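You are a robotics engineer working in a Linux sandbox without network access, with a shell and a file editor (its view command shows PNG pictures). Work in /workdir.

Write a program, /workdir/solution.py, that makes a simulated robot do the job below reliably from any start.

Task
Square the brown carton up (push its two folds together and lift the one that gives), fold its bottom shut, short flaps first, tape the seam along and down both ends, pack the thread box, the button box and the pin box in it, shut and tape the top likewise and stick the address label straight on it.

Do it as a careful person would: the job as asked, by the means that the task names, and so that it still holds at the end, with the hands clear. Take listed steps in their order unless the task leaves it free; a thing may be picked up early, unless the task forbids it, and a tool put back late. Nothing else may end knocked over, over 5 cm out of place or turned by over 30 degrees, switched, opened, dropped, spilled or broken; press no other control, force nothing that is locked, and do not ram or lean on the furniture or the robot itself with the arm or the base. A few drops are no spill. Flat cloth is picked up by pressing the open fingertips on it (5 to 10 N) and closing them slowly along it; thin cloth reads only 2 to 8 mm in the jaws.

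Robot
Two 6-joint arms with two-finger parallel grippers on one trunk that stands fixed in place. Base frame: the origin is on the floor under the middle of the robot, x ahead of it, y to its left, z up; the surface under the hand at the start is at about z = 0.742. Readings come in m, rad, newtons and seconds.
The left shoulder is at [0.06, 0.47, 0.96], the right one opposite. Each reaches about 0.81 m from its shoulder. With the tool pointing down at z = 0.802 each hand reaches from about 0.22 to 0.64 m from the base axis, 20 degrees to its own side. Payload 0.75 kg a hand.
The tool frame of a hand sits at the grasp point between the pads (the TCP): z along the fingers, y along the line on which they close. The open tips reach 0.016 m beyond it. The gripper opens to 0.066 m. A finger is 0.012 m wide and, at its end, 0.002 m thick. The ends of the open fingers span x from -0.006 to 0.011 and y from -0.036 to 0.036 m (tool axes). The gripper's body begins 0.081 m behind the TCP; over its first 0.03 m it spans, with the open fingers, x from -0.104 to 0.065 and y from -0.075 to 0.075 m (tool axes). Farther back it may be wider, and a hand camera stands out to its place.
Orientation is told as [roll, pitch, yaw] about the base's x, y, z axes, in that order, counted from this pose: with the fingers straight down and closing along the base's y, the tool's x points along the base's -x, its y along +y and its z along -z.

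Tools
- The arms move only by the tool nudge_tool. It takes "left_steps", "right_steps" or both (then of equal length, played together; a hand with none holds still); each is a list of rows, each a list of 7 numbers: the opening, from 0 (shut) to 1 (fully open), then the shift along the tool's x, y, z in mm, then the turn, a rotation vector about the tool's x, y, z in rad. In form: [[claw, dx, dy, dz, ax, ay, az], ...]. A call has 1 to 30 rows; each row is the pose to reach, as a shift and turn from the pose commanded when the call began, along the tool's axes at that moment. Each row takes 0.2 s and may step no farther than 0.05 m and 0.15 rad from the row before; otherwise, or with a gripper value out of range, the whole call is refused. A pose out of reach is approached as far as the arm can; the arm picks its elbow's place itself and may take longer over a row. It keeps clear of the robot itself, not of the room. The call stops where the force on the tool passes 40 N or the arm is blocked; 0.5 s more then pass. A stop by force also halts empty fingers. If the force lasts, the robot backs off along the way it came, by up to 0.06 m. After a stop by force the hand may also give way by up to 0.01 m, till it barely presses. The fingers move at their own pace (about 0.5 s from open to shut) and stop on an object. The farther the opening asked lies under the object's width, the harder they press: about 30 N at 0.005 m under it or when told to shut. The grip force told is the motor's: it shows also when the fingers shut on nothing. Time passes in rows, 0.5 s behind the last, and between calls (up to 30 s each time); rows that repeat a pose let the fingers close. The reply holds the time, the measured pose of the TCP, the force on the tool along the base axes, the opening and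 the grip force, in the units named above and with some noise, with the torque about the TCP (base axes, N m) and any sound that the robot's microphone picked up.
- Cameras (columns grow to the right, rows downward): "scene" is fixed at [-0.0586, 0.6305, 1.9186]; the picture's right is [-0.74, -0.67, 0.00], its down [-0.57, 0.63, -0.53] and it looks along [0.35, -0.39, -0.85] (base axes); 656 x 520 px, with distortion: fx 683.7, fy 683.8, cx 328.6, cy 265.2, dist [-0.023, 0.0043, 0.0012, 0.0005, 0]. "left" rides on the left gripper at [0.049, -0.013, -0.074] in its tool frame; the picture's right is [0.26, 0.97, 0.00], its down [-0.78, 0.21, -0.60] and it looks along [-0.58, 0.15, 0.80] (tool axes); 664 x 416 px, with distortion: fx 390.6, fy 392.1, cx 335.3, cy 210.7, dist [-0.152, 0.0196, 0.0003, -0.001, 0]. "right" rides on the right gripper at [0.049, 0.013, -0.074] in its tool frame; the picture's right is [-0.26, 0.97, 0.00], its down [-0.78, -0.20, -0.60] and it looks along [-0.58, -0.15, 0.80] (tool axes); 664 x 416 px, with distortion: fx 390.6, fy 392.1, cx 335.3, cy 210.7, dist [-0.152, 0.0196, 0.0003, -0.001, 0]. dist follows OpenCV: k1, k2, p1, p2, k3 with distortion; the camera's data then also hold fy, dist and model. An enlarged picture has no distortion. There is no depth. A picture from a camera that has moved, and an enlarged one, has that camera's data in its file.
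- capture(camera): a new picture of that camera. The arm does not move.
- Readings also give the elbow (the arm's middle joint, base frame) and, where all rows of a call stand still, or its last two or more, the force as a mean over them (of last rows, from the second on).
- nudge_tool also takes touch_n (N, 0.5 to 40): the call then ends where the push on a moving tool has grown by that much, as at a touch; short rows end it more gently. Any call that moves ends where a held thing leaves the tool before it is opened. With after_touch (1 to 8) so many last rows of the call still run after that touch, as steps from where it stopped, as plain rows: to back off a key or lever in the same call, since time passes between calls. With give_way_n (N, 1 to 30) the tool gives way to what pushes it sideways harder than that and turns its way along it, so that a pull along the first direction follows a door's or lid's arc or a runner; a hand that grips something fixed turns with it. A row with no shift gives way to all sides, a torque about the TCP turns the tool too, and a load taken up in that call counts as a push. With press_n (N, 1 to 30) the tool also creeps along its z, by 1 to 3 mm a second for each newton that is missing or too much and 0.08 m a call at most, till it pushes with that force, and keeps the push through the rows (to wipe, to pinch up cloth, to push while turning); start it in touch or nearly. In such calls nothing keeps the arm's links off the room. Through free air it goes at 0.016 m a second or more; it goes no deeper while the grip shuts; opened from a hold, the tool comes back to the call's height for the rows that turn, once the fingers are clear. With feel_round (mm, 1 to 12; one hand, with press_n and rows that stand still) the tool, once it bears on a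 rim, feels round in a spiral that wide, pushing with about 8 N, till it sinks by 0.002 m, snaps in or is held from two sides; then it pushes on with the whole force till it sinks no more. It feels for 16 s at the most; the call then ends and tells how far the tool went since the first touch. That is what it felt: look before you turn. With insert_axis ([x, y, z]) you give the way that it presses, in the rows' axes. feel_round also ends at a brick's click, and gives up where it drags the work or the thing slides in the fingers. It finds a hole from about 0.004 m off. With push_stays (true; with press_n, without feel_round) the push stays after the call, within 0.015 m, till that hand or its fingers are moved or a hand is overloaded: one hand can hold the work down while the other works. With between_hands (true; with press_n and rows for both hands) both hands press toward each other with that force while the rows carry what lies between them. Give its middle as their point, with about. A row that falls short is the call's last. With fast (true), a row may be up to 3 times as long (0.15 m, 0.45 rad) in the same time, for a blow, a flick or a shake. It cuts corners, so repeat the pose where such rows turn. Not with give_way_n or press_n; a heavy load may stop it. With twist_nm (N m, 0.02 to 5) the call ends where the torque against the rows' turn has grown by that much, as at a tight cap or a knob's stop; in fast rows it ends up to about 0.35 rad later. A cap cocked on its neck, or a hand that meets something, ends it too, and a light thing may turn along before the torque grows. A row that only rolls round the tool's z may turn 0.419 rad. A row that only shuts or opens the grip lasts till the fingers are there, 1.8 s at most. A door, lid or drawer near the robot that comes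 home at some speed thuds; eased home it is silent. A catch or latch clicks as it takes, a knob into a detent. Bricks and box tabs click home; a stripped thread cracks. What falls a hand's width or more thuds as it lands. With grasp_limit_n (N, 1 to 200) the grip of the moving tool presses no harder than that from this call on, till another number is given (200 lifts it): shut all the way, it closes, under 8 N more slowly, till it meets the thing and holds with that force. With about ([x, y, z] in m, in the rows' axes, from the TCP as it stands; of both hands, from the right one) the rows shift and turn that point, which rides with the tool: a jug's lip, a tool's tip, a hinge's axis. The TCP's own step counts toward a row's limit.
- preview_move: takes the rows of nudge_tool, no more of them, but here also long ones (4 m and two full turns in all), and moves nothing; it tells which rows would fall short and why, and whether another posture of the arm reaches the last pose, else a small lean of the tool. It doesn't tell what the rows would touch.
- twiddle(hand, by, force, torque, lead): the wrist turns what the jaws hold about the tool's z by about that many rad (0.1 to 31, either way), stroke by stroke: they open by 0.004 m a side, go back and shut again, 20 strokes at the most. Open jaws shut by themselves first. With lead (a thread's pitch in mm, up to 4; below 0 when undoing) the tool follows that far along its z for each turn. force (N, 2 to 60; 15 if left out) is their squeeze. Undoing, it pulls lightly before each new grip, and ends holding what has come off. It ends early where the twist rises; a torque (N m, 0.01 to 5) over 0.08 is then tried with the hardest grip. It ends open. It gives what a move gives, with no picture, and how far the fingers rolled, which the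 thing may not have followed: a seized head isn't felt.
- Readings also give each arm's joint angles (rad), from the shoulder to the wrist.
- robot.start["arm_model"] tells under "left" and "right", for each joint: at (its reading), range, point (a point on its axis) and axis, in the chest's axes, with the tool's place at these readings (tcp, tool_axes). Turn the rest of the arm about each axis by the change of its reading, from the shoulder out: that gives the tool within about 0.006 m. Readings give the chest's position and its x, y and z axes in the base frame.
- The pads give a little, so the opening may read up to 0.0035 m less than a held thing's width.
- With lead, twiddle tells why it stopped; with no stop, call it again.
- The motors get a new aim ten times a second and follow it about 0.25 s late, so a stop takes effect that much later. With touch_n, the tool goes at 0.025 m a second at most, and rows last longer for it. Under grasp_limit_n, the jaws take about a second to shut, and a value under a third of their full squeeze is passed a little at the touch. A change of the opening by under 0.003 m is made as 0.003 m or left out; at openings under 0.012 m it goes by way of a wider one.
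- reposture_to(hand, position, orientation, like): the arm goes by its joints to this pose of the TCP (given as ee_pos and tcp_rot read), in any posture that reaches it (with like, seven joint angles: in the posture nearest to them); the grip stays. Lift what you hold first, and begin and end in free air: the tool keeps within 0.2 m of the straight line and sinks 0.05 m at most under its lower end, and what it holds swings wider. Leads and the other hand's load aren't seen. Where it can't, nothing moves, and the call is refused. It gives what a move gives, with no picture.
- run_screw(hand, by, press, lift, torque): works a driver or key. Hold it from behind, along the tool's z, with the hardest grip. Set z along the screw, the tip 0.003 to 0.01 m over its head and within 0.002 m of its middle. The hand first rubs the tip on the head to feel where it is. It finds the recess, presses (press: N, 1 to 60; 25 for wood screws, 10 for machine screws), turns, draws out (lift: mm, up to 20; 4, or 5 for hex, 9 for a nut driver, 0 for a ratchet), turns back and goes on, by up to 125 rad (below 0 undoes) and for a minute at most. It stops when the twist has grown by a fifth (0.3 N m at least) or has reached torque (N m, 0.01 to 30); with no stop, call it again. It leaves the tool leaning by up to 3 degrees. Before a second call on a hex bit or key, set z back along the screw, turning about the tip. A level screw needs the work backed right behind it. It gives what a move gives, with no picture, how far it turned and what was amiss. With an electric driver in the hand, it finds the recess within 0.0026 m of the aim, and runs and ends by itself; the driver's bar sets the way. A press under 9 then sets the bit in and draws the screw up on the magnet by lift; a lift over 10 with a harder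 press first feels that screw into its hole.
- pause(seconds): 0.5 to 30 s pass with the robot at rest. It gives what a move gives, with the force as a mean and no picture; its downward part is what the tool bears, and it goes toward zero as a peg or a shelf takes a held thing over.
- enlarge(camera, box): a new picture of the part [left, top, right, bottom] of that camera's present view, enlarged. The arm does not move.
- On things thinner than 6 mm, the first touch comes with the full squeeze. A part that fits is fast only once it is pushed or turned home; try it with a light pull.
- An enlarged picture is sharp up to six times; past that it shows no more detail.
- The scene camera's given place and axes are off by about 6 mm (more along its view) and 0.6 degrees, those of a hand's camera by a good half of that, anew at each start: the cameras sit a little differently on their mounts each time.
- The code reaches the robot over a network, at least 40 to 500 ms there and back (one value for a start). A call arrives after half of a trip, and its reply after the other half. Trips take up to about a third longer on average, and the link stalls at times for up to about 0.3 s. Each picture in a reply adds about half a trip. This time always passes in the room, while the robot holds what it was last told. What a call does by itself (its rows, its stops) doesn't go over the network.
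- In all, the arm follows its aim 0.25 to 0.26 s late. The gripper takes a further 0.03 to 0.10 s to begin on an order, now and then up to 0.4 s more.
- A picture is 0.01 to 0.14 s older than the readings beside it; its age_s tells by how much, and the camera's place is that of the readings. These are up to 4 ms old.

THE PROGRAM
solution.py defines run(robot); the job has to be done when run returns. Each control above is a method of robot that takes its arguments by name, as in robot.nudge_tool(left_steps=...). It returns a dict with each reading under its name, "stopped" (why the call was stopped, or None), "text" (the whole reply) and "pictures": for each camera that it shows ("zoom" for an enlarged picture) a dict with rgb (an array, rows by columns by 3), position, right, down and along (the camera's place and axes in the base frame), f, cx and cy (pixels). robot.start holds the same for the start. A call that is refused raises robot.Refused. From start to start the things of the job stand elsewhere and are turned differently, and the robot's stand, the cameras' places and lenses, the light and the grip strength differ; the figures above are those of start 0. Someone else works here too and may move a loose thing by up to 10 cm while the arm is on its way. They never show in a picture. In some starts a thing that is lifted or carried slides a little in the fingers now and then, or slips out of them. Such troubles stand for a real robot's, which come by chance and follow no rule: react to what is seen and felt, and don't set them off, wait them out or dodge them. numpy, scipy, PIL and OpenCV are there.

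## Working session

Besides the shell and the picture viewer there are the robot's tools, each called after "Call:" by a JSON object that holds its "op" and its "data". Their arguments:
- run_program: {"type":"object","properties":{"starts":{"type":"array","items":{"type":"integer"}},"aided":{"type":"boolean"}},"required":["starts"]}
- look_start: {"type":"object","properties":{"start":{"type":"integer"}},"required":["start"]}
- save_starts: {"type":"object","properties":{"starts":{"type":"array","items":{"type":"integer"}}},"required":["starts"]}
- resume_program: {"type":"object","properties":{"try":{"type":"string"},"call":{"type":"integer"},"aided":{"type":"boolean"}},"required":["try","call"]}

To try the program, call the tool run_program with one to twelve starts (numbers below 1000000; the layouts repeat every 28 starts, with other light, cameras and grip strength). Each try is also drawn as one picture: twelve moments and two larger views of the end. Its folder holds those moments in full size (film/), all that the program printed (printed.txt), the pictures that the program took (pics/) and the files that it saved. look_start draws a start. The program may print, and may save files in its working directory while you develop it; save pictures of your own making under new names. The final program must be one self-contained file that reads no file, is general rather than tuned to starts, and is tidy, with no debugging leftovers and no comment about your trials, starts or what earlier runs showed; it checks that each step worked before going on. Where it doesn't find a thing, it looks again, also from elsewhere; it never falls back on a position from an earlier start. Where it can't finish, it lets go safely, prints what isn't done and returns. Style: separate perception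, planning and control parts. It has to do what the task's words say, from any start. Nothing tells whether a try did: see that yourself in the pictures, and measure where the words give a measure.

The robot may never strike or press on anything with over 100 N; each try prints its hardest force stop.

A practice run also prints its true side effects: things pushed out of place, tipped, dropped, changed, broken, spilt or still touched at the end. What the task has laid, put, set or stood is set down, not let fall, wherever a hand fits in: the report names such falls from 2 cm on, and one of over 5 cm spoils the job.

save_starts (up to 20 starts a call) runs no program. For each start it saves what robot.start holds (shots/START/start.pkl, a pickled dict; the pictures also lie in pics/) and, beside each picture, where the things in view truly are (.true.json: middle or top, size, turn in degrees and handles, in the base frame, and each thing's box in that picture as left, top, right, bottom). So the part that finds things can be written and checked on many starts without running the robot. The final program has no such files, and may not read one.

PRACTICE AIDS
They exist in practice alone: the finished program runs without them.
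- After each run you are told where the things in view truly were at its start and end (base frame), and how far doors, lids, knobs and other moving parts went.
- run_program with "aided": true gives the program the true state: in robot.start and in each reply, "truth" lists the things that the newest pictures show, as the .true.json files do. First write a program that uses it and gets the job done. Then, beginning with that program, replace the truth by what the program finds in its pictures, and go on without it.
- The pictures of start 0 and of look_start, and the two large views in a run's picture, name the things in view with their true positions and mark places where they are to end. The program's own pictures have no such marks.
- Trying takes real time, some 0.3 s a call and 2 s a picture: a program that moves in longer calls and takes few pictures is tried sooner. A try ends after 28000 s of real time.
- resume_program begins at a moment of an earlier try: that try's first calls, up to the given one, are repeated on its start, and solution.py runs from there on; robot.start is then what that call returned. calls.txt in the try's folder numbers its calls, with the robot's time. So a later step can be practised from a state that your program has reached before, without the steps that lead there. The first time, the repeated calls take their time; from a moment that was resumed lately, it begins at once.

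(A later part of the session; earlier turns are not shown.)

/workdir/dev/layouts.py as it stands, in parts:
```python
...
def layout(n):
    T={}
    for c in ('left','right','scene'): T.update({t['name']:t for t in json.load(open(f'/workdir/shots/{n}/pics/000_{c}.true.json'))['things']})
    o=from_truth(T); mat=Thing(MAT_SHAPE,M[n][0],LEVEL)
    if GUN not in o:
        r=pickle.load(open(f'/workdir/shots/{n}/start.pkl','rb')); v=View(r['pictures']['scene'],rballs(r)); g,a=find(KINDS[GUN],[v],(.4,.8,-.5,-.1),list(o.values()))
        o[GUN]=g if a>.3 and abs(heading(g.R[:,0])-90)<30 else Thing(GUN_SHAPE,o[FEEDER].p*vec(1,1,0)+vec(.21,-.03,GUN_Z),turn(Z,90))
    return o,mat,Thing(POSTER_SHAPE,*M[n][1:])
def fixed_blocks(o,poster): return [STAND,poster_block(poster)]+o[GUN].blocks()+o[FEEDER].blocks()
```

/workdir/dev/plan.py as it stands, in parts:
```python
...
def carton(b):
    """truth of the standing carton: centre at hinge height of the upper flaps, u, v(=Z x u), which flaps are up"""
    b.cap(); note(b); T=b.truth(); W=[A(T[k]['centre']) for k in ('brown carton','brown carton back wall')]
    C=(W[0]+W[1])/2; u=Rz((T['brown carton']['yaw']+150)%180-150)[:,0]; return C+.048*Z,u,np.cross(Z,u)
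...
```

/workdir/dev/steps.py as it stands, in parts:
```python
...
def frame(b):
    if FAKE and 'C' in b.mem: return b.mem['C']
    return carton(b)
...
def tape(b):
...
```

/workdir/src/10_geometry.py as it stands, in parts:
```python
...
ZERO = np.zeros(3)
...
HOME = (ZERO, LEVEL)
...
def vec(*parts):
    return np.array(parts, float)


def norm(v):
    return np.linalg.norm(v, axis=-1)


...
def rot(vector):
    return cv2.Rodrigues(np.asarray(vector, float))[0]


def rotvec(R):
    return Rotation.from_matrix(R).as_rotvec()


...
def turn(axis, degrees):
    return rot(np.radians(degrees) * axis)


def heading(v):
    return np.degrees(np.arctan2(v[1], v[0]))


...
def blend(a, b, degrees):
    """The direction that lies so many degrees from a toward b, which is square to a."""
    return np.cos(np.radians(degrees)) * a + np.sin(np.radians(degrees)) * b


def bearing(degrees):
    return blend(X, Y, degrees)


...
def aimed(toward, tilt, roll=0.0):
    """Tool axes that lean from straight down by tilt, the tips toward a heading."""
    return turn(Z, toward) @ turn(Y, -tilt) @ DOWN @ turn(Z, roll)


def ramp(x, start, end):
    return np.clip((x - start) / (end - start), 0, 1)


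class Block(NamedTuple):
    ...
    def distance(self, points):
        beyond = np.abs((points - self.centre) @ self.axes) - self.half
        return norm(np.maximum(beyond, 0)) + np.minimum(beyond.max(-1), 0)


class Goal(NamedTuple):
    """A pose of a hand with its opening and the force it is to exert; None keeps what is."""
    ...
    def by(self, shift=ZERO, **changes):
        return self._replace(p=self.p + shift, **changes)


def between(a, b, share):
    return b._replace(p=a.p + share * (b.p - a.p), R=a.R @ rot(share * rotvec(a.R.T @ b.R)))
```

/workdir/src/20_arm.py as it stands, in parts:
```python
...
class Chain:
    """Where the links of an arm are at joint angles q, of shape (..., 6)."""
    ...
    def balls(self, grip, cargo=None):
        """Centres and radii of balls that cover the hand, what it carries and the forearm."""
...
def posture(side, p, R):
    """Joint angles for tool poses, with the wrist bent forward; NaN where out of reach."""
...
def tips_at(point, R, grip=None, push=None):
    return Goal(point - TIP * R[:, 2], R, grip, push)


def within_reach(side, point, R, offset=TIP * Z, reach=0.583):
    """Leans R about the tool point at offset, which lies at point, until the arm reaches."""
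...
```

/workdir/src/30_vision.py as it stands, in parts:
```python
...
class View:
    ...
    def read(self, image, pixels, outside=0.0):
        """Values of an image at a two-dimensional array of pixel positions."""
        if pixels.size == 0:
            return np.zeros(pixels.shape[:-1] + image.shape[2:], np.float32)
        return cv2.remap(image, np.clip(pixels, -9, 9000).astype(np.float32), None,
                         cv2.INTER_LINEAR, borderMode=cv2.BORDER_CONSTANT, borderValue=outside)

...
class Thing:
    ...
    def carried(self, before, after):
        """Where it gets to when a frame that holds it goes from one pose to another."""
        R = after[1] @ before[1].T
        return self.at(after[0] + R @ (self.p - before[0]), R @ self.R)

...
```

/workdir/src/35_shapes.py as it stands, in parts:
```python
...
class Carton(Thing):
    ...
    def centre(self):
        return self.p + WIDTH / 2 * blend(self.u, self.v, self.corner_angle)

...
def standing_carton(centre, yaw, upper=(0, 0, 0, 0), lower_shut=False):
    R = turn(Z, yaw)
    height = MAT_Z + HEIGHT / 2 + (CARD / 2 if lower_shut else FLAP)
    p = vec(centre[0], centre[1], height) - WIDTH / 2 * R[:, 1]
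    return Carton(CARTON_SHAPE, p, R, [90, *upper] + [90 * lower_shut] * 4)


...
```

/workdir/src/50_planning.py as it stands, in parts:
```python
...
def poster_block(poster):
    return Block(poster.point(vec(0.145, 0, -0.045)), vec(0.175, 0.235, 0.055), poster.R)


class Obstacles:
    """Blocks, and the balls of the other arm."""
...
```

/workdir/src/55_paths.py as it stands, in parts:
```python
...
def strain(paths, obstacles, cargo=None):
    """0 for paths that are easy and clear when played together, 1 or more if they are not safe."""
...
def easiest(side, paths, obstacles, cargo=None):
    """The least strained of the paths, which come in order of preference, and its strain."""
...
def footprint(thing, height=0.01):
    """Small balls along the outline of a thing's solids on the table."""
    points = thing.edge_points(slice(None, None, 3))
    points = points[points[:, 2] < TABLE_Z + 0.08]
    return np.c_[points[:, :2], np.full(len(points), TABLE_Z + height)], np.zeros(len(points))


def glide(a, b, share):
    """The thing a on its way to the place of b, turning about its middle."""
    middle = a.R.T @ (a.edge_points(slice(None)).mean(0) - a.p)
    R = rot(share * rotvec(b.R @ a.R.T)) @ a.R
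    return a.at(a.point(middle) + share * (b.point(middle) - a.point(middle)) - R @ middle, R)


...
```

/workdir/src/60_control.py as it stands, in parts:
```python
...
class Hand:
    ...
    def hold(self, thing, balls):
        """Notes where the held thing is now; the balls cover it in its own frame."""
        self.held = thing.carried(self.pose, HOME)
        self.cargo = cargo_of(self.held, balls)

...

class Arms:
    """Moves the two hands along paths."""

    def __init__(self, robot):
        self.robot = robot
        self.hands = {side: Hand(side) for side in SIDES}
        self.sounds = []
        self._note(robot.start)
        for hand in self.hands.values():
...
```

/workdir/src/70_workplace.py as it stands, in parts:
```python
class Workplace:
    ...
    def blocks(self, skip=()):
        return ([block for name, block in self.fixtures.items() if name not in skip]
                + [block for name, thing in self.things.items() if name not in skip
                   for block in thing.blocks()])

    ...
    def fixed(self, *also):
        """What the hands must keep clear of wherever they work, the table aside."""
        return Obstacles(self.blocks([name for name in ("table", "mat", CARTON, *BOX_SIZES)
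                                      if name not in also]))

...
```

```bash
cd /workdir; dev/L
```

```text
== 061_start0
[103] recognise carton [0.481 0.193 0.745] -90 [0.9]
[107] settled |l [477 309 768] e[-2 -1  0] r[0 0 0] F[ 8 -1 -7] g0 |r [485 -65 774] e[ 0 -1  0] r[0 0 0] F[10  8 -6] g0
[112] left touch 0.7409351707726805
[120] right touch 0.7422687531523104
[124] hover |l [476 308 756] e[-3 -1  0] r[0 0 0] F[-1  1  7] g0 |r [488 -63 766] e[3 0 4] r[ 0 -1  0] F[-12 -10   4] g0
[126] F3 z0 |l [478 305 755] e[-1  2  0] r[0 0 1] F[-10   8   9] g0 |r [478 -49 765] e[-7  7  3] r[1 0 0] F[-14 -10   3] g0
[126]    true  lw=2 rw=2 ([0.481, 0.202, 0.744], -91.0, 0)
[128] F8 z0 |l [480 303 755] e[1 0 0] r[0 0 0] F[-4 10  4] g0 |r [480 -50 765] e[-5  6  3] r[0 0 0] F[ 2 -5  0] g0
[128]    true  lw=2 rw=2 ([0.482, 0.2, 0.744], -91.0, 0)
[130] F14 z0 |l [480 302 755] e[1 0 0] r[0 0 0] F[-1 15  2] g0 |r [480 -51 765] e[-5  6  3] r[0 0 0] F[ -1 -12  -1] g0
[130]    true  lw=2 rw=2 ([0.482, 0.2, 0.744], -91.0, 0)
[132] F14 z0.004 |l [480 301 755] e[ 1 -1  0] r[0 0 0] F[-2 14  2] g0 |r [479 -51 765] e[-5  5 -1] r[0 0 0] F[10 -5 -8] g0
[132]    true  lw=2 rw=2 ([0.482, 0.199, 0.744], -91.0, 0)
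[134] F14 z0.008 |l [480 301 755] e[ 1 -2  0] r[0 0 0] F[-4 14  2] g0 |r [479 -52 766] e[-6  5 -4] r[0 0 0] F[12 -2 -9] g0
[134]    true  lw=3 rw=3 ([0.482, 0.198, 0.744], -91.0, 0)
[136] F18 z0.012 |l [479 300 755] e[ 0 -2  0] r[ 0  0 -1] F[-4 18  1] g0 |r [479 -52 772] e[-5  5 -2] r[0 0 0] F[16 -4 -7] g0
[136]    true  lw=5 rw=5 ([0.481, 0.198, 0.744], -91.0, 0)
[138] F18 z0.02 |l [478 299 755] e[-1 -3  0] r[ 0  0 -1] F[-4 17  0] g0 |r [478 -52 778] e[-6  4 -4] r[0 1 0] F[  3 -13  -7] g0
[138]    true  lw=8 rw=8 ([0.48, 0.197, 0.744], -91.0, 0)
[140] F14 z0.03 |l [477 298 755] e[-2 -4  0] r[ 0  0 -1] F[-7 14  2] g0 |r [479 -51 791] e[-5  5 -1] r[0 0 0] F[ 4 -6 -6] g0
[140]    true  lw=13 rw=13 ([0.48, 0.196, 0.744], -91.0, 0)
[140] CKPT open t=0 real=137
[142] (16, 0, 12, 24) |l [477 298 755] e[-2 -5 -1] r[ 0  0 -1] F[-1 11 -9] g0 |r [482 -50 796] e[-3  1 -1] r[0 0 0] F[-11 -19   2] g0
[142]    true  lw=14 rw=14 ([0.481, 0.196, 0.745], -90.0, 0)
[144] (25, 0, 10, 26) |l [476 297 756] e[-3 -6  0] r[ 0  0 -1] F[3 8 0] g0 |r [482 -45 813] e[-2 -1 -4] r[0 0 0] F[ 1 -7 -6] g0
[144]    true  lw=23 rw=23 ([0.48, 0.195, 0.745], -90.0, 0)
[146] (40, 0, 8, 32) |l [476 298 755] e[-3 -6  0] r[ 0  0 -1] F[-1  6  3] g0 |r [484 -26 847] e[ 0 -1  0] r[0 0 0] F[ 2 -4 -3] g0
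[146]    true  lw=40 rw=40 ([0.481, 0.194, 0.745], -90.0, 1)
[148] (55, 0, 6, 38) |l [474 299 754] e[-5 -7 -1] r[ 0  0 -1] F[-4  3  3] g0 |r [482   2 875] e[-1  3  4] r[ 0 -1  0] F[-11 -14   3] g0
[148]    true  lw=57 rw=57 ([0.479, 0.193, 0.745], -90.0, 1)
[150] (70, 0, 5, 40) |l [476 300 754] e[-3 -6  0] r[ 0  0 -1] F[-2  2  2] g0 |r [480  34 890] e[-3  2  2] r[0 0 0] F[-14 -14   2] g0
[150]    true  lw=72 rw=72 ([0.479, 0.194, 0.745], -91.0, 1)
[152] (85, 12, 4, 40) |l [476 298 794] e[-3 -4 -2] r[-1  0 -1] F[10  0 -9] g0 |r [479  41 892] e[-4  2  2] r[0 0 0] F[-14 -17   0] g0
[152]    true  lw=86 rw=86 ([0.479, 0.194, 0.766], -91.0, 13)
[154] (100, 25, 4, 40) |l [478 282 839] e[-1 -6  0] r[-1  0 -1] F[ 0  1 -8] g0 |r [479  47 893] e[-4  4  2] r[0 0 0] F[-16 -16   0] g0
[154]    true  lw=102 rw=102 ([0.479, 0.187, 0.788], -92.0, 26)
[156] (115, 40, 4, 40) |l [476 252 883] e[-3 -7  0] r[ 0  0 -1] F[ 1  1 -7] g0 |r [479  48 895] e[-4  5  4] r[0 0 1] F[2 0 0] g0
[156]    true  lw=118 rw=118 ([0.479, 0.171, 0.81], -92.0, 41)
[158] (128, 53, 4, 40) |l [476 218 914] e[-4 -8  0] r[-1  0 -1] F[ 1  0 -6] g0 |r [478  49 892] e[-5  5  1] r[0 0 0] F[-1 -2 -4] g0
[158]    true  lw=132 rw=132 ([0.478, 0.155, 0.825], -93.0, 55)
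[160] (138, 63, 4, 40) |l [482 200 932] e[2 3 0] r[0 0 0] F[-2  5 -4] g0 |r [487  42 893] e[ 4 -1  3] r[ 0  0 -1] F[ 8  2 -2] g0
[160]    true  lw=135 rw=135 ([0.486, 0.149, 0.837], -92.0, 63)
[164] (125, 50, 3, 40) |l [479 229 909] e[-1 -6  2] r[ 0 -1 -1] F[-2  1  1] g0 |r [478  49 893] e[-5  5  2] r[0 0 0] F[-1 -1 -1] g0
[164]    true  lw=127 rw=127 ([0.479, 0.162, 0.823], -95.0, 52)
[166] (112, 30, 2, 42) |l [478 276 853] e[-1 -4 -1] r[ 0  0 -1] F[-6  1  2] g0 |r [478  65 898] e[-5  5  4] r[0 0 0] F[-16 -17   0] g0
[166]    true  lw=114 rw=114 ([0.476, 0.184, 0.795], -94.0, 30)
[168] (102, 15, 1, 46) |l [479 299 804] e[ 0 -1 -1] r[0 0 0] F[-2  0  3] g0 |r [481  74 898] e[-2  2  4] r[ 0 -1  0] F[ 0 -3  3] g0
[168]    true  lw=101 rw=101 ([0.482, 0.195, 0.768], -90.0, 14)
[170] (96, 4, 0, 48) |l [481 309 766] e[ 2  1 -1] r[ 0 -1  0] F[-8  0  5] g0 |r [485  82 898] e[ 3 -1  4] r[ 0 -1  0] F[-13 -12   2] g0
[170]    true  lw=91 rw=91 ([0.483, 0.195, 0.744], -90.0, 0)
[172] (90, 0, 0, 46) |l [480 307 754] e[1 0 0] r[0 0 0] F[-7  1  5] g0 |r [484  77 897] e[ 2 -1  2] r[0 0 0] F[-9 -8 -3] g0
[172]    true  lw=91 rw=91 ([0.483, 0.195, 0.744], -90.0, 0)
[174] out |l [480 342 764] e[1 0 0] r[0 0 0] F[10  0 -8] g0 |r [485  31 903] e[ 1  0 -1] r[0 0 0] F[18 14 -2] g0
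[174]    true  lw=91 rw=91 ([0.483, 0.195, 0.744], -90.0, 0)
[175] CKPT sq t=0 real=187
```

```bash
cd /workdir
cat > src/56_paths2.py <<'E'
# ---- standing the carton up and turning it ----

def carrying_path(carton, target, grasp):
    """From a grasp on the lying carton to just above where it is to stand."""
    R = target.R @ carton.R.T
    end = Goal(target.centre + R @ (grasp.p - carton.centre), R @ grasp.R, 0.0, ZERO)
    start = grasp.by(0.07 * Z, grip=0.0)
    return [start, between(start, end.by(0.025 * Z), 0.5).by(0.03 * Z), end.by(0.025 * Z),
            end.by(0.003 * Z)]


def turning_paths(carton, target):
    """Ways in which the left hand can draw the standing carton along by its near flap."""
    for tilt, roll in itertools.product((0, 12, 24), (-90, 90)):
        path = []
        for share in np.linspace(0, 1, 7):
            stage = glide(carton, target, share)
            R = turn(stage.u, -tilt) @ aimed(heading(stage.u), 0, roll)
            path.append(Goal(stage.top - (LENGTH + CARD) / 2 * stage.u + 0.025 * Z, R, 0.7, ZERO))
        yield [path[0].by(0.075 * Z)] + path


# ---- folding flaps: the flap's angle, the fingertip's radius, tilt, opening and force ----

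SHORT_FOLD = ((-12, 0.088, 22, 0.7, 0), (-16, 0.055, 22, 0.7, 0), (0, 0.053, 22, 0.7, 0),
              (20, 0.053, 22, 0.7, 3), (45, 0.052, 22, 0.7, 4), (70, 0.05, 22, 0.5, 4),
              (90, 0.046, 22, 0.2, 4), (115, 0.042, 20, 0, 5), (135, 0.04, 15, 0, 5),
              (160, 0.036, 12, 0, 6))
SHORT_RETURN = ((135, 0.04, 15, 0, 3), (110, 0.04, 20, 0, 0), (80, 0.04, 22, 0, 0),
                (45, 0.06, 22, 0, 0), (20, 0.11, 22, 0, 0))
LONG_FOLD = ((-10, 0.095, 30, 0.7, 0), (-16, 0.052, 30, 0.7, 0), (0, 0.05, 30, 0.7, 0),
             (25, 0.05, 30, 0.7, 4), (45, 0.05, 35, 0.5, 5), (70, 0.048, 38, 0.3, 5),
             (92, 0.045, 38, 0.1, 6))
LONG_RETURN = ((70, 0.048, 38, 0.1, 2), (40, 0.05, 35, 0.1, 0), (10, 0.08, 35, 0.1, 0))


def on_flap(side, hinge, inward, lean, angle, radius, tilt, grip, force):
    """The fingers astride a flap, with the pad of the outer one on it."""
    R = turn(inward, lean) @ aimed(heading(inward), tilt, -90 if side == LEFT else 90)
    pad = vec(0.003, -JAW / 2 * grip * np.sign(R[:, 1] @ inward), TIP)
    normal = blend(inward, -Z, angle)
    point = hinge + radius * blend(Z, inward, angle) - 0.002 * normal
    R = within_reach(side, point, R, pad)
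    return Goal(point - R @ pad, R, grip, force * normal)


def folding_paths(carton, short, stages, obstacles):
    """Paths on which both hands fold a pair of flaps together, and their strain."""
    paths = {}
    for side, sign in zip(SIDES, (1, -1)):
        if short:
            inward = sign * carton.u
            hinge = (carton.top - (LENGTH + CARD) / 2 * inward - SHORT_FLAP_DROP * Z
                     + 0.02 * blend(carton.u, carton.v, carton.corner_angle))
            leans = (0, -11, 11) if side == LEFT else (-11, 0, -22)
        else:
            inward = -sign * carton.v
            hinge = carton.top - (WIDTH + CARD) / 2 * inward
            leans = (-22, -11, -33, 0) if side == LEFT else (0, 11, -11)
        paths[side] = easiest(side, ([on_flap(side, hinge, inward, lean, *stage) for stage in stages]
                                     for lean in leans), obstacles)[0]
    return paths, strain(paths, obstacles)


# ---- taping: the roller's place along and above the seam, the handle's rise, the force ----

GUN_GRASP, GUN_GRASP_TILT, GUN_HANG = vec(-0.089, -0.025, -0.007), 24, 48
GUN_BALLS = np.c_[[ROLLER, vec(0.095, -0.033, 0), vec(0.054, -0.038, 0), ZERO, vec(-0.076, -0.023, 0),
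                   vec(-0.166, -0.025, 0)], (0.03, 0.03, 0.035, 0.062, 0.03, 0.022)]
HANGING_GUN = KINDS[GUN].model.at(ZERO).carried((GUN_GRASP, aimed(0, GUN_HANG, 180)), HOME)
TAPE_NEAR = ((0.16, 0.03, 80, 0, 0), (0.14, -0.045, 88, 0, 0), (0.13, -0.05, 88, 0, 0))
TAPE_UP = ((0.118, -0.05, 88, 0, 0), (0.116, -0.05, 88, -7, 0), (0.116, -0.002, 88, -7, 0))
TAPE_OVER = ((0.115, 0.008, 88, -4, 0), (0.112, 0.022, 86, -1, 0))
TAPE_ON = ((0.088, 0.022, 84, 0, 0), (0.085, 0.014, 82, 0, -12), (0.02, 0.014, 80, 0, -12))
TAPE_ALONG = ((-0.085, 0.014, 70, 0, -12), (-0.088, 0.015, 30, 0, -3))
TAPE_DOWN = ((-0.104, 0.013, 27, 0, -6), (-0.111, 0.007, 25, 3, -5), (-0.114, -0.006, 22, 6, -3),
             (-0.114, -0.02, 20, 7, 0), (-0.114, -0.045, 20, 7, 0))
TAPE_CUT = ((-0.114, -0.045, 50, 6, 0),)
TAPE_AWAY = ((-0.135, -0.045, 56, 0, 0), (-0.135, 0.03, 70, 0, 0), (-0.1, 0.05, 70, 0, 0))


def cargo_of(held, balls):
    return np.c_[held.p + balls[:, :3] @ held.R.T, balls[:, 3]]


def gun_grasps(gun):
    for tilt in (GUN_GRASP_TILT, GUN_GRASP_TILT + 5):
        goal = Goal(gun.point(GUN_GRASP), gun.R @ aimed(0, tilt, 180), 0.6, ZERO)
        yield [goal.by(0.07 * Z), goal]


def taping_path(carton, held, stages):
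    """Goals for the hand that holds the gun, which lies as held in its frame."""
    path = []
    for along, above, rise, inward, down in stages:
        ahead = -blend(-carton.u, Z, rise)
        R = np.column_stack([ahead, np.cross(ahead, carton.v), -carton.v]) @ held.R.T
        roller = carton.top + along * carton.u + above * Z
        path.append(Goal(roller - R @ held.point(ROLLER), R, 0.0, inward * carton.u + down * Z))
    return path


def seam_holds(carton):
    """Paths on which the left hand's open fingers come down on both long flaps."""
    for tilt in (45, 52, 38):
        goal = tips_at(carton.top - 0.04 * carton.u + 0.003 * Z, aimed(heading(carton.u), tilt), 1.0, ZERO)
        yield [goal.by(0.06 * Z), goal]


def side_holds(carton):
    """Paths on which the left hand's shut tips come down on the carton beside the tape."""
    point = carton.top + 0.055 * carton.v + 0.003 * Z
    for swing in (0, 15, 30):
        R = within_reach(LEFT, point + 0.05 * Z, aimed(heading(-carton.v) + swing, 40, -90))
        goal = tips_at(point, R, 0.0, ZERO)
        yield [goal.by(0.05 * Z), goal]


# ---- turning the carton over between two edges ----

DIAGONAL = np.degrees(np.arctan2(WIDTH, LENGTH))
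EDGE_GRIPS = {LEFT: (58, 45, -15), RIGHT: (45, 45, 0)}


def at_edge(side, middle, axis_heading, angle, squeeze=0.0, out=0.0):
    """Open jaws round an upright edge of the carton, turned by angle about its diagonal."""
    axis = bearing(axis_heading)
    inward = axis if side == LEFT else -axis
    first, last, swing = EDGE_GRIPS[side]
    level = np.cos(np.radians(angle))
    tilt = 90 - (90 - (first if level > 0 else last)) * level
    R = turn(Z, swing) @ turn(axis, angle) @ aimed(heading(inward), tilt, 180)
    return tips_at(middle - (0.1035 + out) * inward, R, 1.0, squeeze * inward)


def turning_over(carton, target):
    """The middle between the hands, the heading of the diagonal and the angle, step by step."""
    start, end = carton.centre - 0.011 * Z, target.centre + 0.011 * Z
    first, last = heading(carton.u) - DIAGONAL, heading(target.u) + DIAGONAL
    stages = [(start + height * Z, first, 0) for height in (0, 0.03, 0.06)]
    for share in np.linspace(0, 1, 19)[1:]:
        middle = start + share * (end - start)
        middle[2] = np.interp(share, (0, 0.15, 0.5, 0.75, 1), (
            start[2] + 0.06, MAT_Z + 0.185, MAT_Z + 0.185, MAT_Z + 0.165, end[2] + 0.07))
        stages.append((middle, first + share * (last - first), 180 * share))
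    return stages + [(end + height * Z, last, 180) for height in (0.035, 0)]


def edge_paths(stages, squeeze=0.0, out=0.0):
    return {side: [at_edge(side, *stage, squeeze, out) for stage in stages] for side in SIDES}


# ---- packing ----

def in_carton(carton, height, pitch, toward):
    """The left hand in the open carton, swung so that its tips are toward one end (-1 to 1)."""
    R = turn(Z, heading(carton.v)) @ turn(X, -25 * toward) @ aimed(0, pitch)
    p = carton.centre + 0.034 * carton.v + 0.05 * toward * carton.u
    return Goal(vec(p[0], p[1], height), R, 0.9, ZERO)


# ---- the label: the fingertips' place along and above it, and the fingers' slope ----

LABEL_ASIDE = 0.03
LABEL_LAYING = ((-0.02, 0.09, 35), (-0.018, 0.052, 35), (-0.026, 0.03, 30), (-0.031, 0.012, 25),
                (-0.032, 0.006, 22))


def label_path(carton, stages):
    return [tips_at(carton.top + along * carton.u + LABEL_ASIDE * carton.v + (above + 0.002) * Z,
                    aimed(heading(carton.u), 90 - rise, -90), 0.0, ZERO)
            for along, above, rise in stages]


# ---- the places to work at ----

def standing_cost(carton, fixed, mat):
    """How near a standing carton is to other things and to the edges of the mat and table."""
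    points, radii = footprint(carton)
    beyond = np.abs(points - mat.p).max(0)[:2] - vec(0.143, 0.188)
    return (ramp(fixed.gap(points, radii), 0.03, 0.005) ** 2 + 0.2 * (beyond > 0).sum()
            + ramp(mat.p[0] - points[:, 0].min(), 0.15, 0.165))


def closing_costs(carton, fixed):
    """The strains of shutting and taping the carton, one by one."""
    stages = TAPE_NEAR[:2] + TAPE_ON[2:] + TAPE_ALONG + TAPE_DOWN[-1:] + TAPE_AWAY[:2]
    yield strain({RIGHT: taping_path(carton, HANGING_GUN, stages)}, fixed,
                 cargo_of(HANGING_GUN, GUN_BALLS))
    yield easiest(LEFT, seam_holds(carton), fixed)[1]
    yield easiest(LEFT, side_holds(carton), fixed)[1]
    yield folding_paths(carton, True, SHORT_FOLD[::3], fixed)[1]
    yield folding_paths(carton, False, LONG_FOLD[::3], fixed)[1]


def cheapest(trials, first_cost, further_costs):
    """The trial with the least sum of costs, and that sum; hopeless ones are dropped early."""
    best, least = None, np.inf
    for total, trial in sorted(((first_cost(trial), trial) for trial in trials), key=lambda e: e[0]):
        costs = further_costs(trial)
        while total < least:
            cost = next(costs, None)
            if cost is None:
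                best, least = trial, total
            else:
                total += cost
    return best, least


def plan_standing_place(fixed, mat, wish, yaws, lower_shut, further_costs):
    """The easiest place for the standing carton near a wished-for x, y and yaw."""
    trials = [standing_carton((x, y), yaw, lower_shut=lower_shut) for x in np.arange(0.38, 0.53, 0.015)
              for y in wish[1] + np.arange(-0.045, 0.11, 0.015) for yaw in yaws]
    return cheapest(trials, lambda trial: standing_cost(trial, fixed, mat) + 0.01 * abs(
        heading(trial.u) - wish[2]) + norm(trial.centre[:2] - wish[:2]), further_costs)


def bottom_costs(carton, fixed):
    yield strain(edge_paths(turning_over(carton, carton)[:3:2], out=0.02), fixed)
    yield from closing_costs(carton, fixed)


def top_costs(carton, fixed):
    yield strain({RIGHT: label_path(carton, LABEL_LAYING[::4] + ((-0.07, 0.01, 22),))}, fixed)
    yield from closing_costs(carton, fixed)


def packing_costs(carton, fixed):
    yield strain({LEFT: [in_carton(carton, *stage) for stage in (
        (1.01, 31, 0), (0.93, 16, 0), (0.818, 16, 1), (0.818, 16, -1))]}, fixed)
E
python3 - <<'E'
p='/workdir/src/10_geometry.py'; s=open(p).read()
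s+='''

def between(a, b, share):
    return b._replace(p=a.p + share * (b.p - a.p), R=a.R @ rot(share * rotvec(a.R.T @ b.R)))
'''
open(p,'w').write(s)
p='/workdir/src/60_control.py'; s=open(p).read()
a=s.index('def between'); b=s.index('class Arms'); s=s[:a]+s[b:]
s=s.replace("np.c_[self.held.p + balls[:, :3] @ self.held.R.T, balls[:, 3]]","cargo_of(self.held, balls)")
open(p,'w').write(s)
E
cat > /tmp/t.py <<'E'
import sys; sys.path.insert(0,'dev')
from layouts import *
print(HANGING_GUN.R,HANGING_GUN.point(ROLLER))
def d(c): return f"{c.centre[:2].round(3)}{round(heading(c.u))}"
def r(g): return np.round(list(g),1)
for n in range(28):
    o,mat,po=layout(n); F=Obstacles(fixed_blocks(o,po)); t0=time.time()
    F2=Obstacles([STAND,poster_block(po)]+o[FEEDER].blocks())
    b,cb=plan_standing_place(F,mat,(.42,-.03,-33),range(-48,-17,5),False,lambda c:bottom_costs(c,F2))
    def pc(c):
        yield from packing_costs(c,F); yield strain(edge_paths(turning_over(b,c)[::2]),F)
    p,cp=plan_standing_place(F,mat,(.41,.05,-105),range(-120,-89,5),True,pc)
    t,ct=plan_standing_place(F,mat,(.43,-.03,-33),range(-48,-17,5),True,lambda c:top_costs(c,F2))
    print(n,'B',d(b),round(cb,1),r(bottom_costs(b,F2)),'P',d(p),round(cp,1),r(pc(p)),'T',d(t),round(ct,1),r(top_costs(t,F2)),round(easiest(LEFT,turning_paths(p,t),F)[1],1),round(time.time()-t0))
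E
python3 /tmp/t.py
```

```text
[[ 0.6691  0.      0.7431]
 [ 0.     -1.      0.    ]
 [ 0.7431  0.     -0.6691]] [0.1343 0.033  0.1387]
0 B [ 0.425 -0.03 ]-33 0.0 [0. 0. 0. 0. 0. 0.] P [0.41 0.05]-105 0.0 [0. 0.] T [ 0.425 -0.045]-23 1.1 [0.  0.9 0.  0.  0.  0. ] 0.0 1
1 B [0.395 0.   ]-28 0.2 [0.  0.  0.  0.  0.  0.1] P [0.395 0.065]-105 0.0 [0. 0.] T [ 0.41  -0.045]-23 1.3 [0.  0.9 0.  0.  0.  0.1] 0.0 1
2 B [ 0.425 -0.03 ]-33 0.0 [0. 0. 0. 0. 0. 0.] P [0.41 0.05]-105 0.0 [0. 0.] T [ 0.425 -0.075]-28 1.0 [0.  0.9 0.  0.  0.  0. ] 0.0 1
3 B [ 0.425 -0.015]-33 0.1 [0. 0. 0. 0. 0. 0.] P [0.395 0.05 ]-105 0.0 [0. 0.] T [ 0.425 -0.03 ]-18 1.1 [0.  0.9 0.  0.  0.  0.1] 0.0 2
4 B [ 0.47 -0.06]-38 0.1 [0. 0. 0. 0. 0. 0.] P [0.44  0.035]-110 0.1 [0. 0.] T [ 0.47  -0.075]-23 1.0 [0.  0.9 0.  0.  0.  0. ] 0.8 1
5 B [ 0.425 -0.015]-33 0.1 [0. 0. 0. 0. 0. 0.] P [0.395 0.05 ]-105 0.0 [0. 0.] T [ 0.41 -0.03]-18 1.2 [0.  0.9 0.  0.  0.  0.1] 0.0 1
6 B [0.395 0.   ]-28 0.4 [0.  0.  0.  0.  0.  0.1] P [0.425 0.05 ]-110 0.1 [0. 0.] T [ 0.41  -0.015]-18 1.5 [0.1 0.9 0.  0.  0.  0.1] 0.0 2
7 B [ 0.425 -0.015]-33 1.3 [0. 0. 0. 0. 0. 0.] P [0.485 0.065]-120 0.4 [0. 0.] T [ 0.425 -0.03 ]-18 2.3 [0.  0.9 0.  0.  0.  0.1] 0.4 3
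8 B [ 0.5   -0.075]-43 0.6 [0.  0.1 0.  0.  0.  0.1] P [0.485 0.065]-120 0.4 [0. 0.] T [ 0.485 -0.075]-28 2.1 [0.3 0.9 0.  0.  0.  0. ] 20.0 3
9 B [ 0.425 -0.015]-33 0.1 [0. 0. 0. 0. 0. 0.] P [0.395 0.05 ]-105 0.0 [0. 0.] T [ 0.425 -0.03 ]-18 1.1 [0.  0.9 0.  0.  0.  0.1] 0.0 1
10 B [ 0.38 -0.03]-33 0.3 [0. 0. 0. 0. 0. 0.] P [0.41 0.05]-105 0.0 [0. 0.] T [ 0.395 -0.06 ]-28 1.5 [0.  0.9 0.  0.  0.  0.1] 0.0 2
11 B [ 0.41  -0.015]-33 0.1 [0. 0. 0. 0. 0. 0.] P [0.41 0.05]-105 0.0 [0. 0.] T [ 0.425 -0.03 ]-18 1.1 [0.  0.9 0.  0.  0.  0.1] 0.0 1
12 B [ 0.38  -0.045]-33 0.1 [0. 0. 0. 0. 0. 0.] P [0.41 0.05]-105 0.0 [0. 0.] T [ 0.44 -0.06]-23 1.2 [0.  0.9 0.  0.  0.  0. ] 0.0 1
13 B [ 0.425 -0.03 ]-33 0.2 [0. 0. 0. 0. 0. 0.] P [0.41 0.05]-105 0.0 [0. 0.] T [ 0.41 -0.03]-18 1.4 [0.  0.9 0.  0.  0.  0.1] 0.0 2
14 B [ 0.425 -0.015]-33 0.3 [0. 0. 0. 0. 0. 0.] P [0.38 0.08]-105 0.0 [0. 0.] T [ 0.41  -0.015]-18 1.6 [0.1 0.9 0.  0.  0.  0.1] 0.0 2
15 B [ 0.44  -0.045]-33 0.0 [0. 0. 0. 0. 0. 0.] P [0.41  0.035]-105 0.0 [0. 0.] T [ 0.44  -0.075]-28 1.0 [0.  0.9 0.  0.  0.  0. ] 0.0 1
16 B [ 0.425 -0.015]-33 0.3 [0. 0. 0. 0. 0. 0.] P [0.38  0.095]-105 0.1 [0. 0.] T [ 0.425 -0.03 ]-18 1.3 [0.  0.9 0.  0.  0.  0.1] 0.0 2
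17 B [ 0.425 -0.015]-33 0.3 [0. 0. 0. 0. 0. 0.] P [0.38  0.095]-105 0.1 [0. 0.] T [ 0.425 -0.03 ]-18 1.3 [0.  0.9 0.  0.  0.  0.1] 0.0 1
18 B [ 0.425 -0.015]-33 0.1 [0. 0. 0. 0. 0. 0.] P [0.395 0.05 ]-105 0.0 [0. 0.] T [ 0.425 -0.03 ]-18 1.1 [0.  0.9 0.  0.  0.  0.1] 0.0 1
19 B [ 0.425 -0.03 ]-33 0.2 [0. 0. 0. 0. 0. 0.] P [0.41 0.05]-105 0.0 [0. 0.] T [ 0.425 -0.075]-28 1.2 [0.  0.9 0.  0.  0.  0. ] 0.0 2
20 B [ 0.425 -0.015]-33 0.1 [0. 0. 0. 0. 0. 0.] P [0.395 0.05 ]-105 0.0 [0. 0.] T [ 0.425 -0.03 ]-18 1.1 [0.  0.9 0.  0.  0.  0.1] 0.0 1
21 B [ 0.5   -0.075]-43 0.7 [0.  0.1 0.  0.  0.  0.1] P [0.485 0.065]-120 0.4 [0. 0.] T [ 0.485 -0.075]-28 2.1 [0.3 0.9 0.  0.  0.  0. ] 20.0 3
22 B [ 0.425 -0.015]-33 0.1 [0. 0. 0. 0. 0. 0.] P [0.395 0.05 ]-105 0.0 [0. 0.] T [ 0.425 -0.03 ]-18 1.1 [0.  0.9 0.  0.  0.  0.1] 0.0 1
23 B [ 0.41  -0.045]-33 0.0 [0. 0. 0. 0. 0. 0.] P [0.41 0.05]-105 0.0 [0. 0.] T [ 0.41  -0.045]-23 1.1 [0.  0.9 0.  0.  0.  0.1] 0.0 1
24 B [ 0.41  -0.015]-28 1.3 [0. 0. 0. 0. 0. 0.] P [0.485 0.065]-120 0.5 [0.  0.1] T [ 0.41  -0.015]-18 2.5 [0.1 0.9 0.  0.  0.  0.1] 0.4 3
25 B [ 0.455 -0.06 ]-33 0.1 [0. 0. 0. 0. 0. 0.] P [0.44  0.035]-110 0.1 [0. 0.] T [ 0.455 -0.06 ]-23 1.0 [0.  0.9 0.  0.  0.  0. ] 0.0 1
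26 B [ 0.425 -0.03 ]-33 0.0 [0. 0. 0. 0. 0. 0.] P [0.41 0.05]-105 0.0 [0. 0.] T [ 0.425 -0.075]-28 1.0 [0.  0.9 0.  0.  0.  0. ] 0.0 1
27 B [ 0.425 -0.015]-33 0.1 [0. 0. 0. 0. 0. 0.] P [0.395 0.05 ]-105 0.0 [0. 0.] T [ 0.425 -0.03 ]-18 1.1 [0.  0.9 0.  0.  0.  0.1] 0.0 1
```

```bash
cd /workdir; cat > /tmp/t.py <<'E'
import sys; sys.path.insert(0,'dev')
from layouts import *
S=Obstacles([STAND]); TB=Obstacles([TABLE])
OLD=HANGING_GUN
for c in (standing_carton((.43,-.03),-33,lower_shut=True),standing_carton((.47,.02),-38,lower_shut=True)):
  for st in TAPE_NEAR+TAPE_ON[2:]+TAPE_ALONG+TAPE_DOWN[-1:]+TAPE_CUT+TAPE_AWAY[:2]:
    g=taping_path(c,HANGING_GUN,[st])[0]; q=posture(RIGHT,g.p,g.R); ch=Chain(RIGHT,q); B=ch.balls(0,cargo_of(HANGING_GUN,GUN_BALLS)); d=STAND.distance(B[0])-B[1]
    print(st,g.p.round(3),ch.wrist.round(3),q.round(2),d.argmin(),d.min().round(3),B[0][d.argmin()].round(3),TB.gap(*B).round(3))
E
python3 /tmp/t.py
```

```text
(0.16, 0.03, 80, 0, 0) [ 0.567 -0.111  1.065] [ 0.473 -0.209  1.212] [ 0.56  0.47  1.07  0.21  0.88 -0.57] 32 0.334 [ 0.219 -0.369  1.201] 0.1
(0.14, -0.045, 88, 0, 0) [ 0.573 -0.115  0.989] [ 0.496 -0.224  1.137] [ 0.51  0.54  1.2   0.43  0.77 -0.71] 32 0.323 [ 0.238 -0.369  1.187] 0.025
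(0.13, -0.05, 88, 0, 0) [ 0.565 -0.109  0.984] [ 0.488 -0.219  1.132] [ 0.53  0.52  1.24  0.42  0.74 -0.7 ] 33 0.325 [ 0.27  -0.347  1.182] 0.02
(0.02, 0.014, 80, 0, -12) [ 0.45  -0.034  1.049] [ 0.355 -0.133  1.196] [ 0.85  0.32  1.36 -0.05  0.72 -0.19] 26 0.24 [ 0.447 -0.041  0.854] 0.084
(-0.085, 0.014, 70, 0, -12) [0.333 0.041 1.046] [ 0.218 -0.043  1.186] [ 1.22  0.34  1.35 -0.57  0.83  0.34] 26 0.152 [0.359 0.016 0.854] 0.084
(-0.088, 0.015, 30, 0, -3) [0.234 0.106 0.98 ] [0.053 0.064 1.054] [ 1.58  0.74  1.12 -1.25  1.27  0.57] 19 0.103 [0.125 0.087 0.955] 0.085
(-0.114, -0.045, 20, 7, 0) [0.196 0.131 0.892] [0.006 0.094 0.943] [ 1.67  1.05  0.91 -1.37  1.39  0.6 ] 19 0.001 [0.092 0.109 0.853] 0.025
(-0.114, -0.045, 50, 6, 0) [0.255 0.092 0.964] [0.102 0.032 1.078] [ 1.49  0.6   1.29 -1.05  1.02  0.7 ] 29 0.096 [0.316 0.044 0.912] 0.025
(-0.135, -0.045, 56, 0, 0) [0.253 0.093 0.973] [0.11  0.026 1.096] [ 1.47  0.57  1.29 -0.96  0.97  0.68] 29 0.091 [0.308 0.049 0.913] 0.025
(-0.135, 0.03, 70, 0, 0) [0.291 0.068 1.062] [ 0.176 -0.016  1.202] [ 1.32  0.39  1.23 -0.59  0.95  0.4 ] 26 0.114 [0.317 0.044 0.87 ] 0.1
(0.16, 0.03, 80, 0, 0) [ 0.6   -0.072  1.065] [ 0.497 -0.162  1.212] [ 0.61  0.71  0.64  0.08  1.04 -0.37] 32 0.288 [ 0.257 -0.331  1.148] 0.1
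(0.14, -0.045, 88, 0, 0) [ 0.605 -0.077  0.989] [ 0.519 -0.179  1.137] [ 0.57  0.72  0.87  0.27  0.85 -0.46] 32 0.288 [ 0.266 -0.34   1.145] 0.025
(0.13, -0.05, 88, 0, 0) [ 0.597 -0.071  0.984] [ 0.511 -0.173  1.132] [ 0.58  0.71  0.92  0.26  0.82 -0.45] 32 0.291 [ 0.261 -0.338  1.149] 0.02
(0.02, 0.014, 80, 0, -12) [0.489 0.014 1.049] [ 0.387 -0.076  1.196] [ 0.88  0.57  0.95 -0.14  0.89 -0.05] 26 0.278 [0.486 0.008 0.854] 0.084
(-0.085, 0.014, 70, 0, -12) [0.38  0.099 1.046] [0.257 0.025 1.186] [ 1.19  0.68  0.79 -0.52  1.05  0.27] 26 0.196 [0.403 0.072 0.854] 0.084
(-0.088, 0.015, 30, 0, -3) [0.286 0.172 0.98 ] [nan nan nan] [1.5 nan nan nan nan nan] 0 nan [nan nan nan] -1.0
(-0.114, -0.045, 20, 7, 0) [0.25  0.2   0.892] [nan nan nan] [1.57  nan  nan  nan  nan  nan] 0 nan [nan nan nan] -1.0
(-0.114, -0.045, 50, 6, 0) [0.307 0.157 0.964] [0.149 0.11  1.078] [ 1.42  1.02  0.51 -0.91  1.24  0.38] 19 0.117 [0.194 0.15  0.968] 0.025
(-0.135, -0.045, 56, 0, 0) [0.304 0.158 0.973] [0.157 0.104 1.096] [ 1.4   0.98  0.52 -0.82  1.21  0.39] 29 0.133 [0.356 0.109 0.913] 0.025
(-0.135, 0.03, 70, 0, 0) [0.34  0.13  1.062] [0.218 0.056 1.202] [ 1.28  0.82  0.47 -0.53  1.25  0.25] 26 0.159 [0.364 0.103 0.87 ] 0.1
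```

```bash
cd /workdir; python3 - <<'E'
p='/workdir/src/56_paths2.py'; s=open(p).read()
a=s.index('TAPE_ALONG ='); b=s.index('def cargo_of')
s=s[:a]+'''TAPE_ALONG = ((-0.085, 0.014, 70, 0, -12), (-0.088, 0.015, 32, 0, -3))
TAPE_DOWN = ((-0.104, 0.013, 30, 0, -6), (-0.111, 0.007, 29, 3, -5), (-0.114, -0.006, 28, 6, -3),
             (-0.114, -0.02, 28, 7, 0), (-0.114, -0.045, 28, 7, 0))
TAPE_CUT = ((-0.114, -0.045, 54, 6, 0),)
TAPE_AWAY = ((-0.135, -0.045, 58, 0, 0), (-0.135, 0.03, 70, 0, 0), (-0.1, 0.05, 70, 0, 0))


'''+s[b:]
a=s.index('    beyond = np.abs(points - mat.p)'); b=s.index('def closing_costs')
s=s[:a]+'''    beyond = np.maximum(np.abs(points - mat.p).max(0)[:2] - vec(0.145, 0.19), 0)
    return (np.maximum(1 - fixed.gap(points, radii) / 0.025, 0) ** 2 + 0.1 * (beyond > 0).sum()
            + ((beyond / 0.045) ** 3).sum())


'''+s[b:]
open(p,'w').write(s)
E
cat > /tmp/t.py <<'E'
import sys; sys.path.insert(0,'dev')
from layouts import *
def d(c): return f"{c.centre[:2].round(3)}{round(heading(c.u))}"
def r(g): return np.round(list(g),1)
for n in (0,1,4,6,7,8,10,14,16,21,24):
    o,mat,po=layout(n); F=Obstacles(fixed_blocks(o,po)); t0=time.time()
    F2=Obstacles([STAND,poster_block(po)]+o[FEEDER].blocks())
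    b,cb=plan_standing_place(F,mat,(.42,-.03,-33),range(-48,-12,5),False,lambda c:bottom_costs(c,F2))
    def pc(c):
        yield from packing_costs(c,F); yield strain(edge_paths(turning_over(b,c)[::2]),F)
    p,cp=plan_standing_place(F,mat,(.41,.05,-105),range(-120,-89,5),True,pc)
    t,ct=plan_standing_place(F,mat,(.43,-.03,-33),range(-48,-12,5),True,lambda c:top_costs(c,F2))
    print(n,'B',d(b),round(cb,1),r(bottom_costs(b,F2)),'P',d(p),round(cp,1),r(pc(p)),'T',d(t),round(ct,1),r(top_costs(t,F2)),round(easiest(LEFT,turning_paths(p,t),F)[1],1),round(time.time()-t0))
E
python3 /tmp/t.py
```

```text
0 B [ 0.425 -0.03 ]-33 0.0 [0. 0. 0. 0. 0. 0.] P [0.41 0.05]-105 0.0 [0. 0.] T [ 0.425 -0.045]-23 0.2 [0. 0. 0. 0. 0. 0.] 0.0 1
1 B [0.395 0.   ]-28 0.2 [0.  0.  0.  0.  0.  0.1] P [0.395 0.065]-105 0.0 [0. 0.] T [ 0.425 -0.03 ]-18 0.4 [0.  0.  0.  0.  0.  0.1] 0.0 1
4 B [ 0.47 -0.06]-38 0.1 [0. 0. 0. 0. 0. 0.] P [0.44  0.035]-110 0.1 [0. 0.] T [ 0.47  -0.075]-23 0.2 [0. 0. 0. 0. 0. 0.] 0.8 1
6 B [0.41 0.  ]-33 0.3 [0.  0.  0.  0.  0.  0.1] P [0.41 0.05]-105 0.0 [0. 0.] T [ 0.41  -0.015]-18 0.6 [0.1 0.  0.  0.  0.  0.1] 0.0 2
7 B [ 0.47 -0.03]-38 1.3 [0.  0.6 0.  0.  0.  0. ] P [0.485 0.065]-120 0.4 [0. 0.] T [ 0.455 -0.045]-23 1.7 [0.2 0.  0.  0.  0.  0. ] 0.4 2
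8 B [ 0.47  -0.045]-38 0.7 [0.  0.1 0.  0.  0.  0. ] P [0.485 0.065]-120 0.2 [0. 0.] T [ 0.47 -0.06]-23 0.8 [0.  0.1 0.  0.  0.  0. ] 0.4 2
10 B [0.38 0.03]-28 0.4 [0.  0.  0.  0.  0.  0.1] P [0.395 0.05 ]-105 0.0 [0. 0.] T [0.395 0.   ]-13 0.9 [0.2 0.2 0.  0.  0.  0.1] 0.0 1
14 B [0.38 0.03]-28 1.3 [0.  0.  0.  0.  0.  0.1] P [0.38 0.08]-105 0.0 [0. 0.] T [0.395 0.   ]-13 2.5 [0.2 0.2 0.  0.  0.  0.1] 0.0 2
16 B [0.38 0.03]-28 0.4 [0.  0.  0.  0.  0.  0.1] P [0.41  0.035]-105 0.1 [0. 0.] T [ 0.41  -0.015]-18 0.7 [0.1 0.  0.  0.  0.  0.1] 0.0 2
21 B [ 0.47  -0.045]-38 0.6 [0.  0.1 0.  0.  0.  0. ] P [0.485 0.065]-120 0.2 [0. 0.] T [ 0.47 -0.06]-23 0.7 [0.  0.1 0.  0.  0.  0. ] 0.4 2
24 B [ 0.47  -0.045]-38 1.2 [0.  0.1 0.  0.  0.  0. ] P [0.485 0.065]-120 0.3 [0. 0.] T [ 0.47 -0.06]-23 1.3 [0.  0.1 0.  0.  0.  0. ] 0.4 3
```

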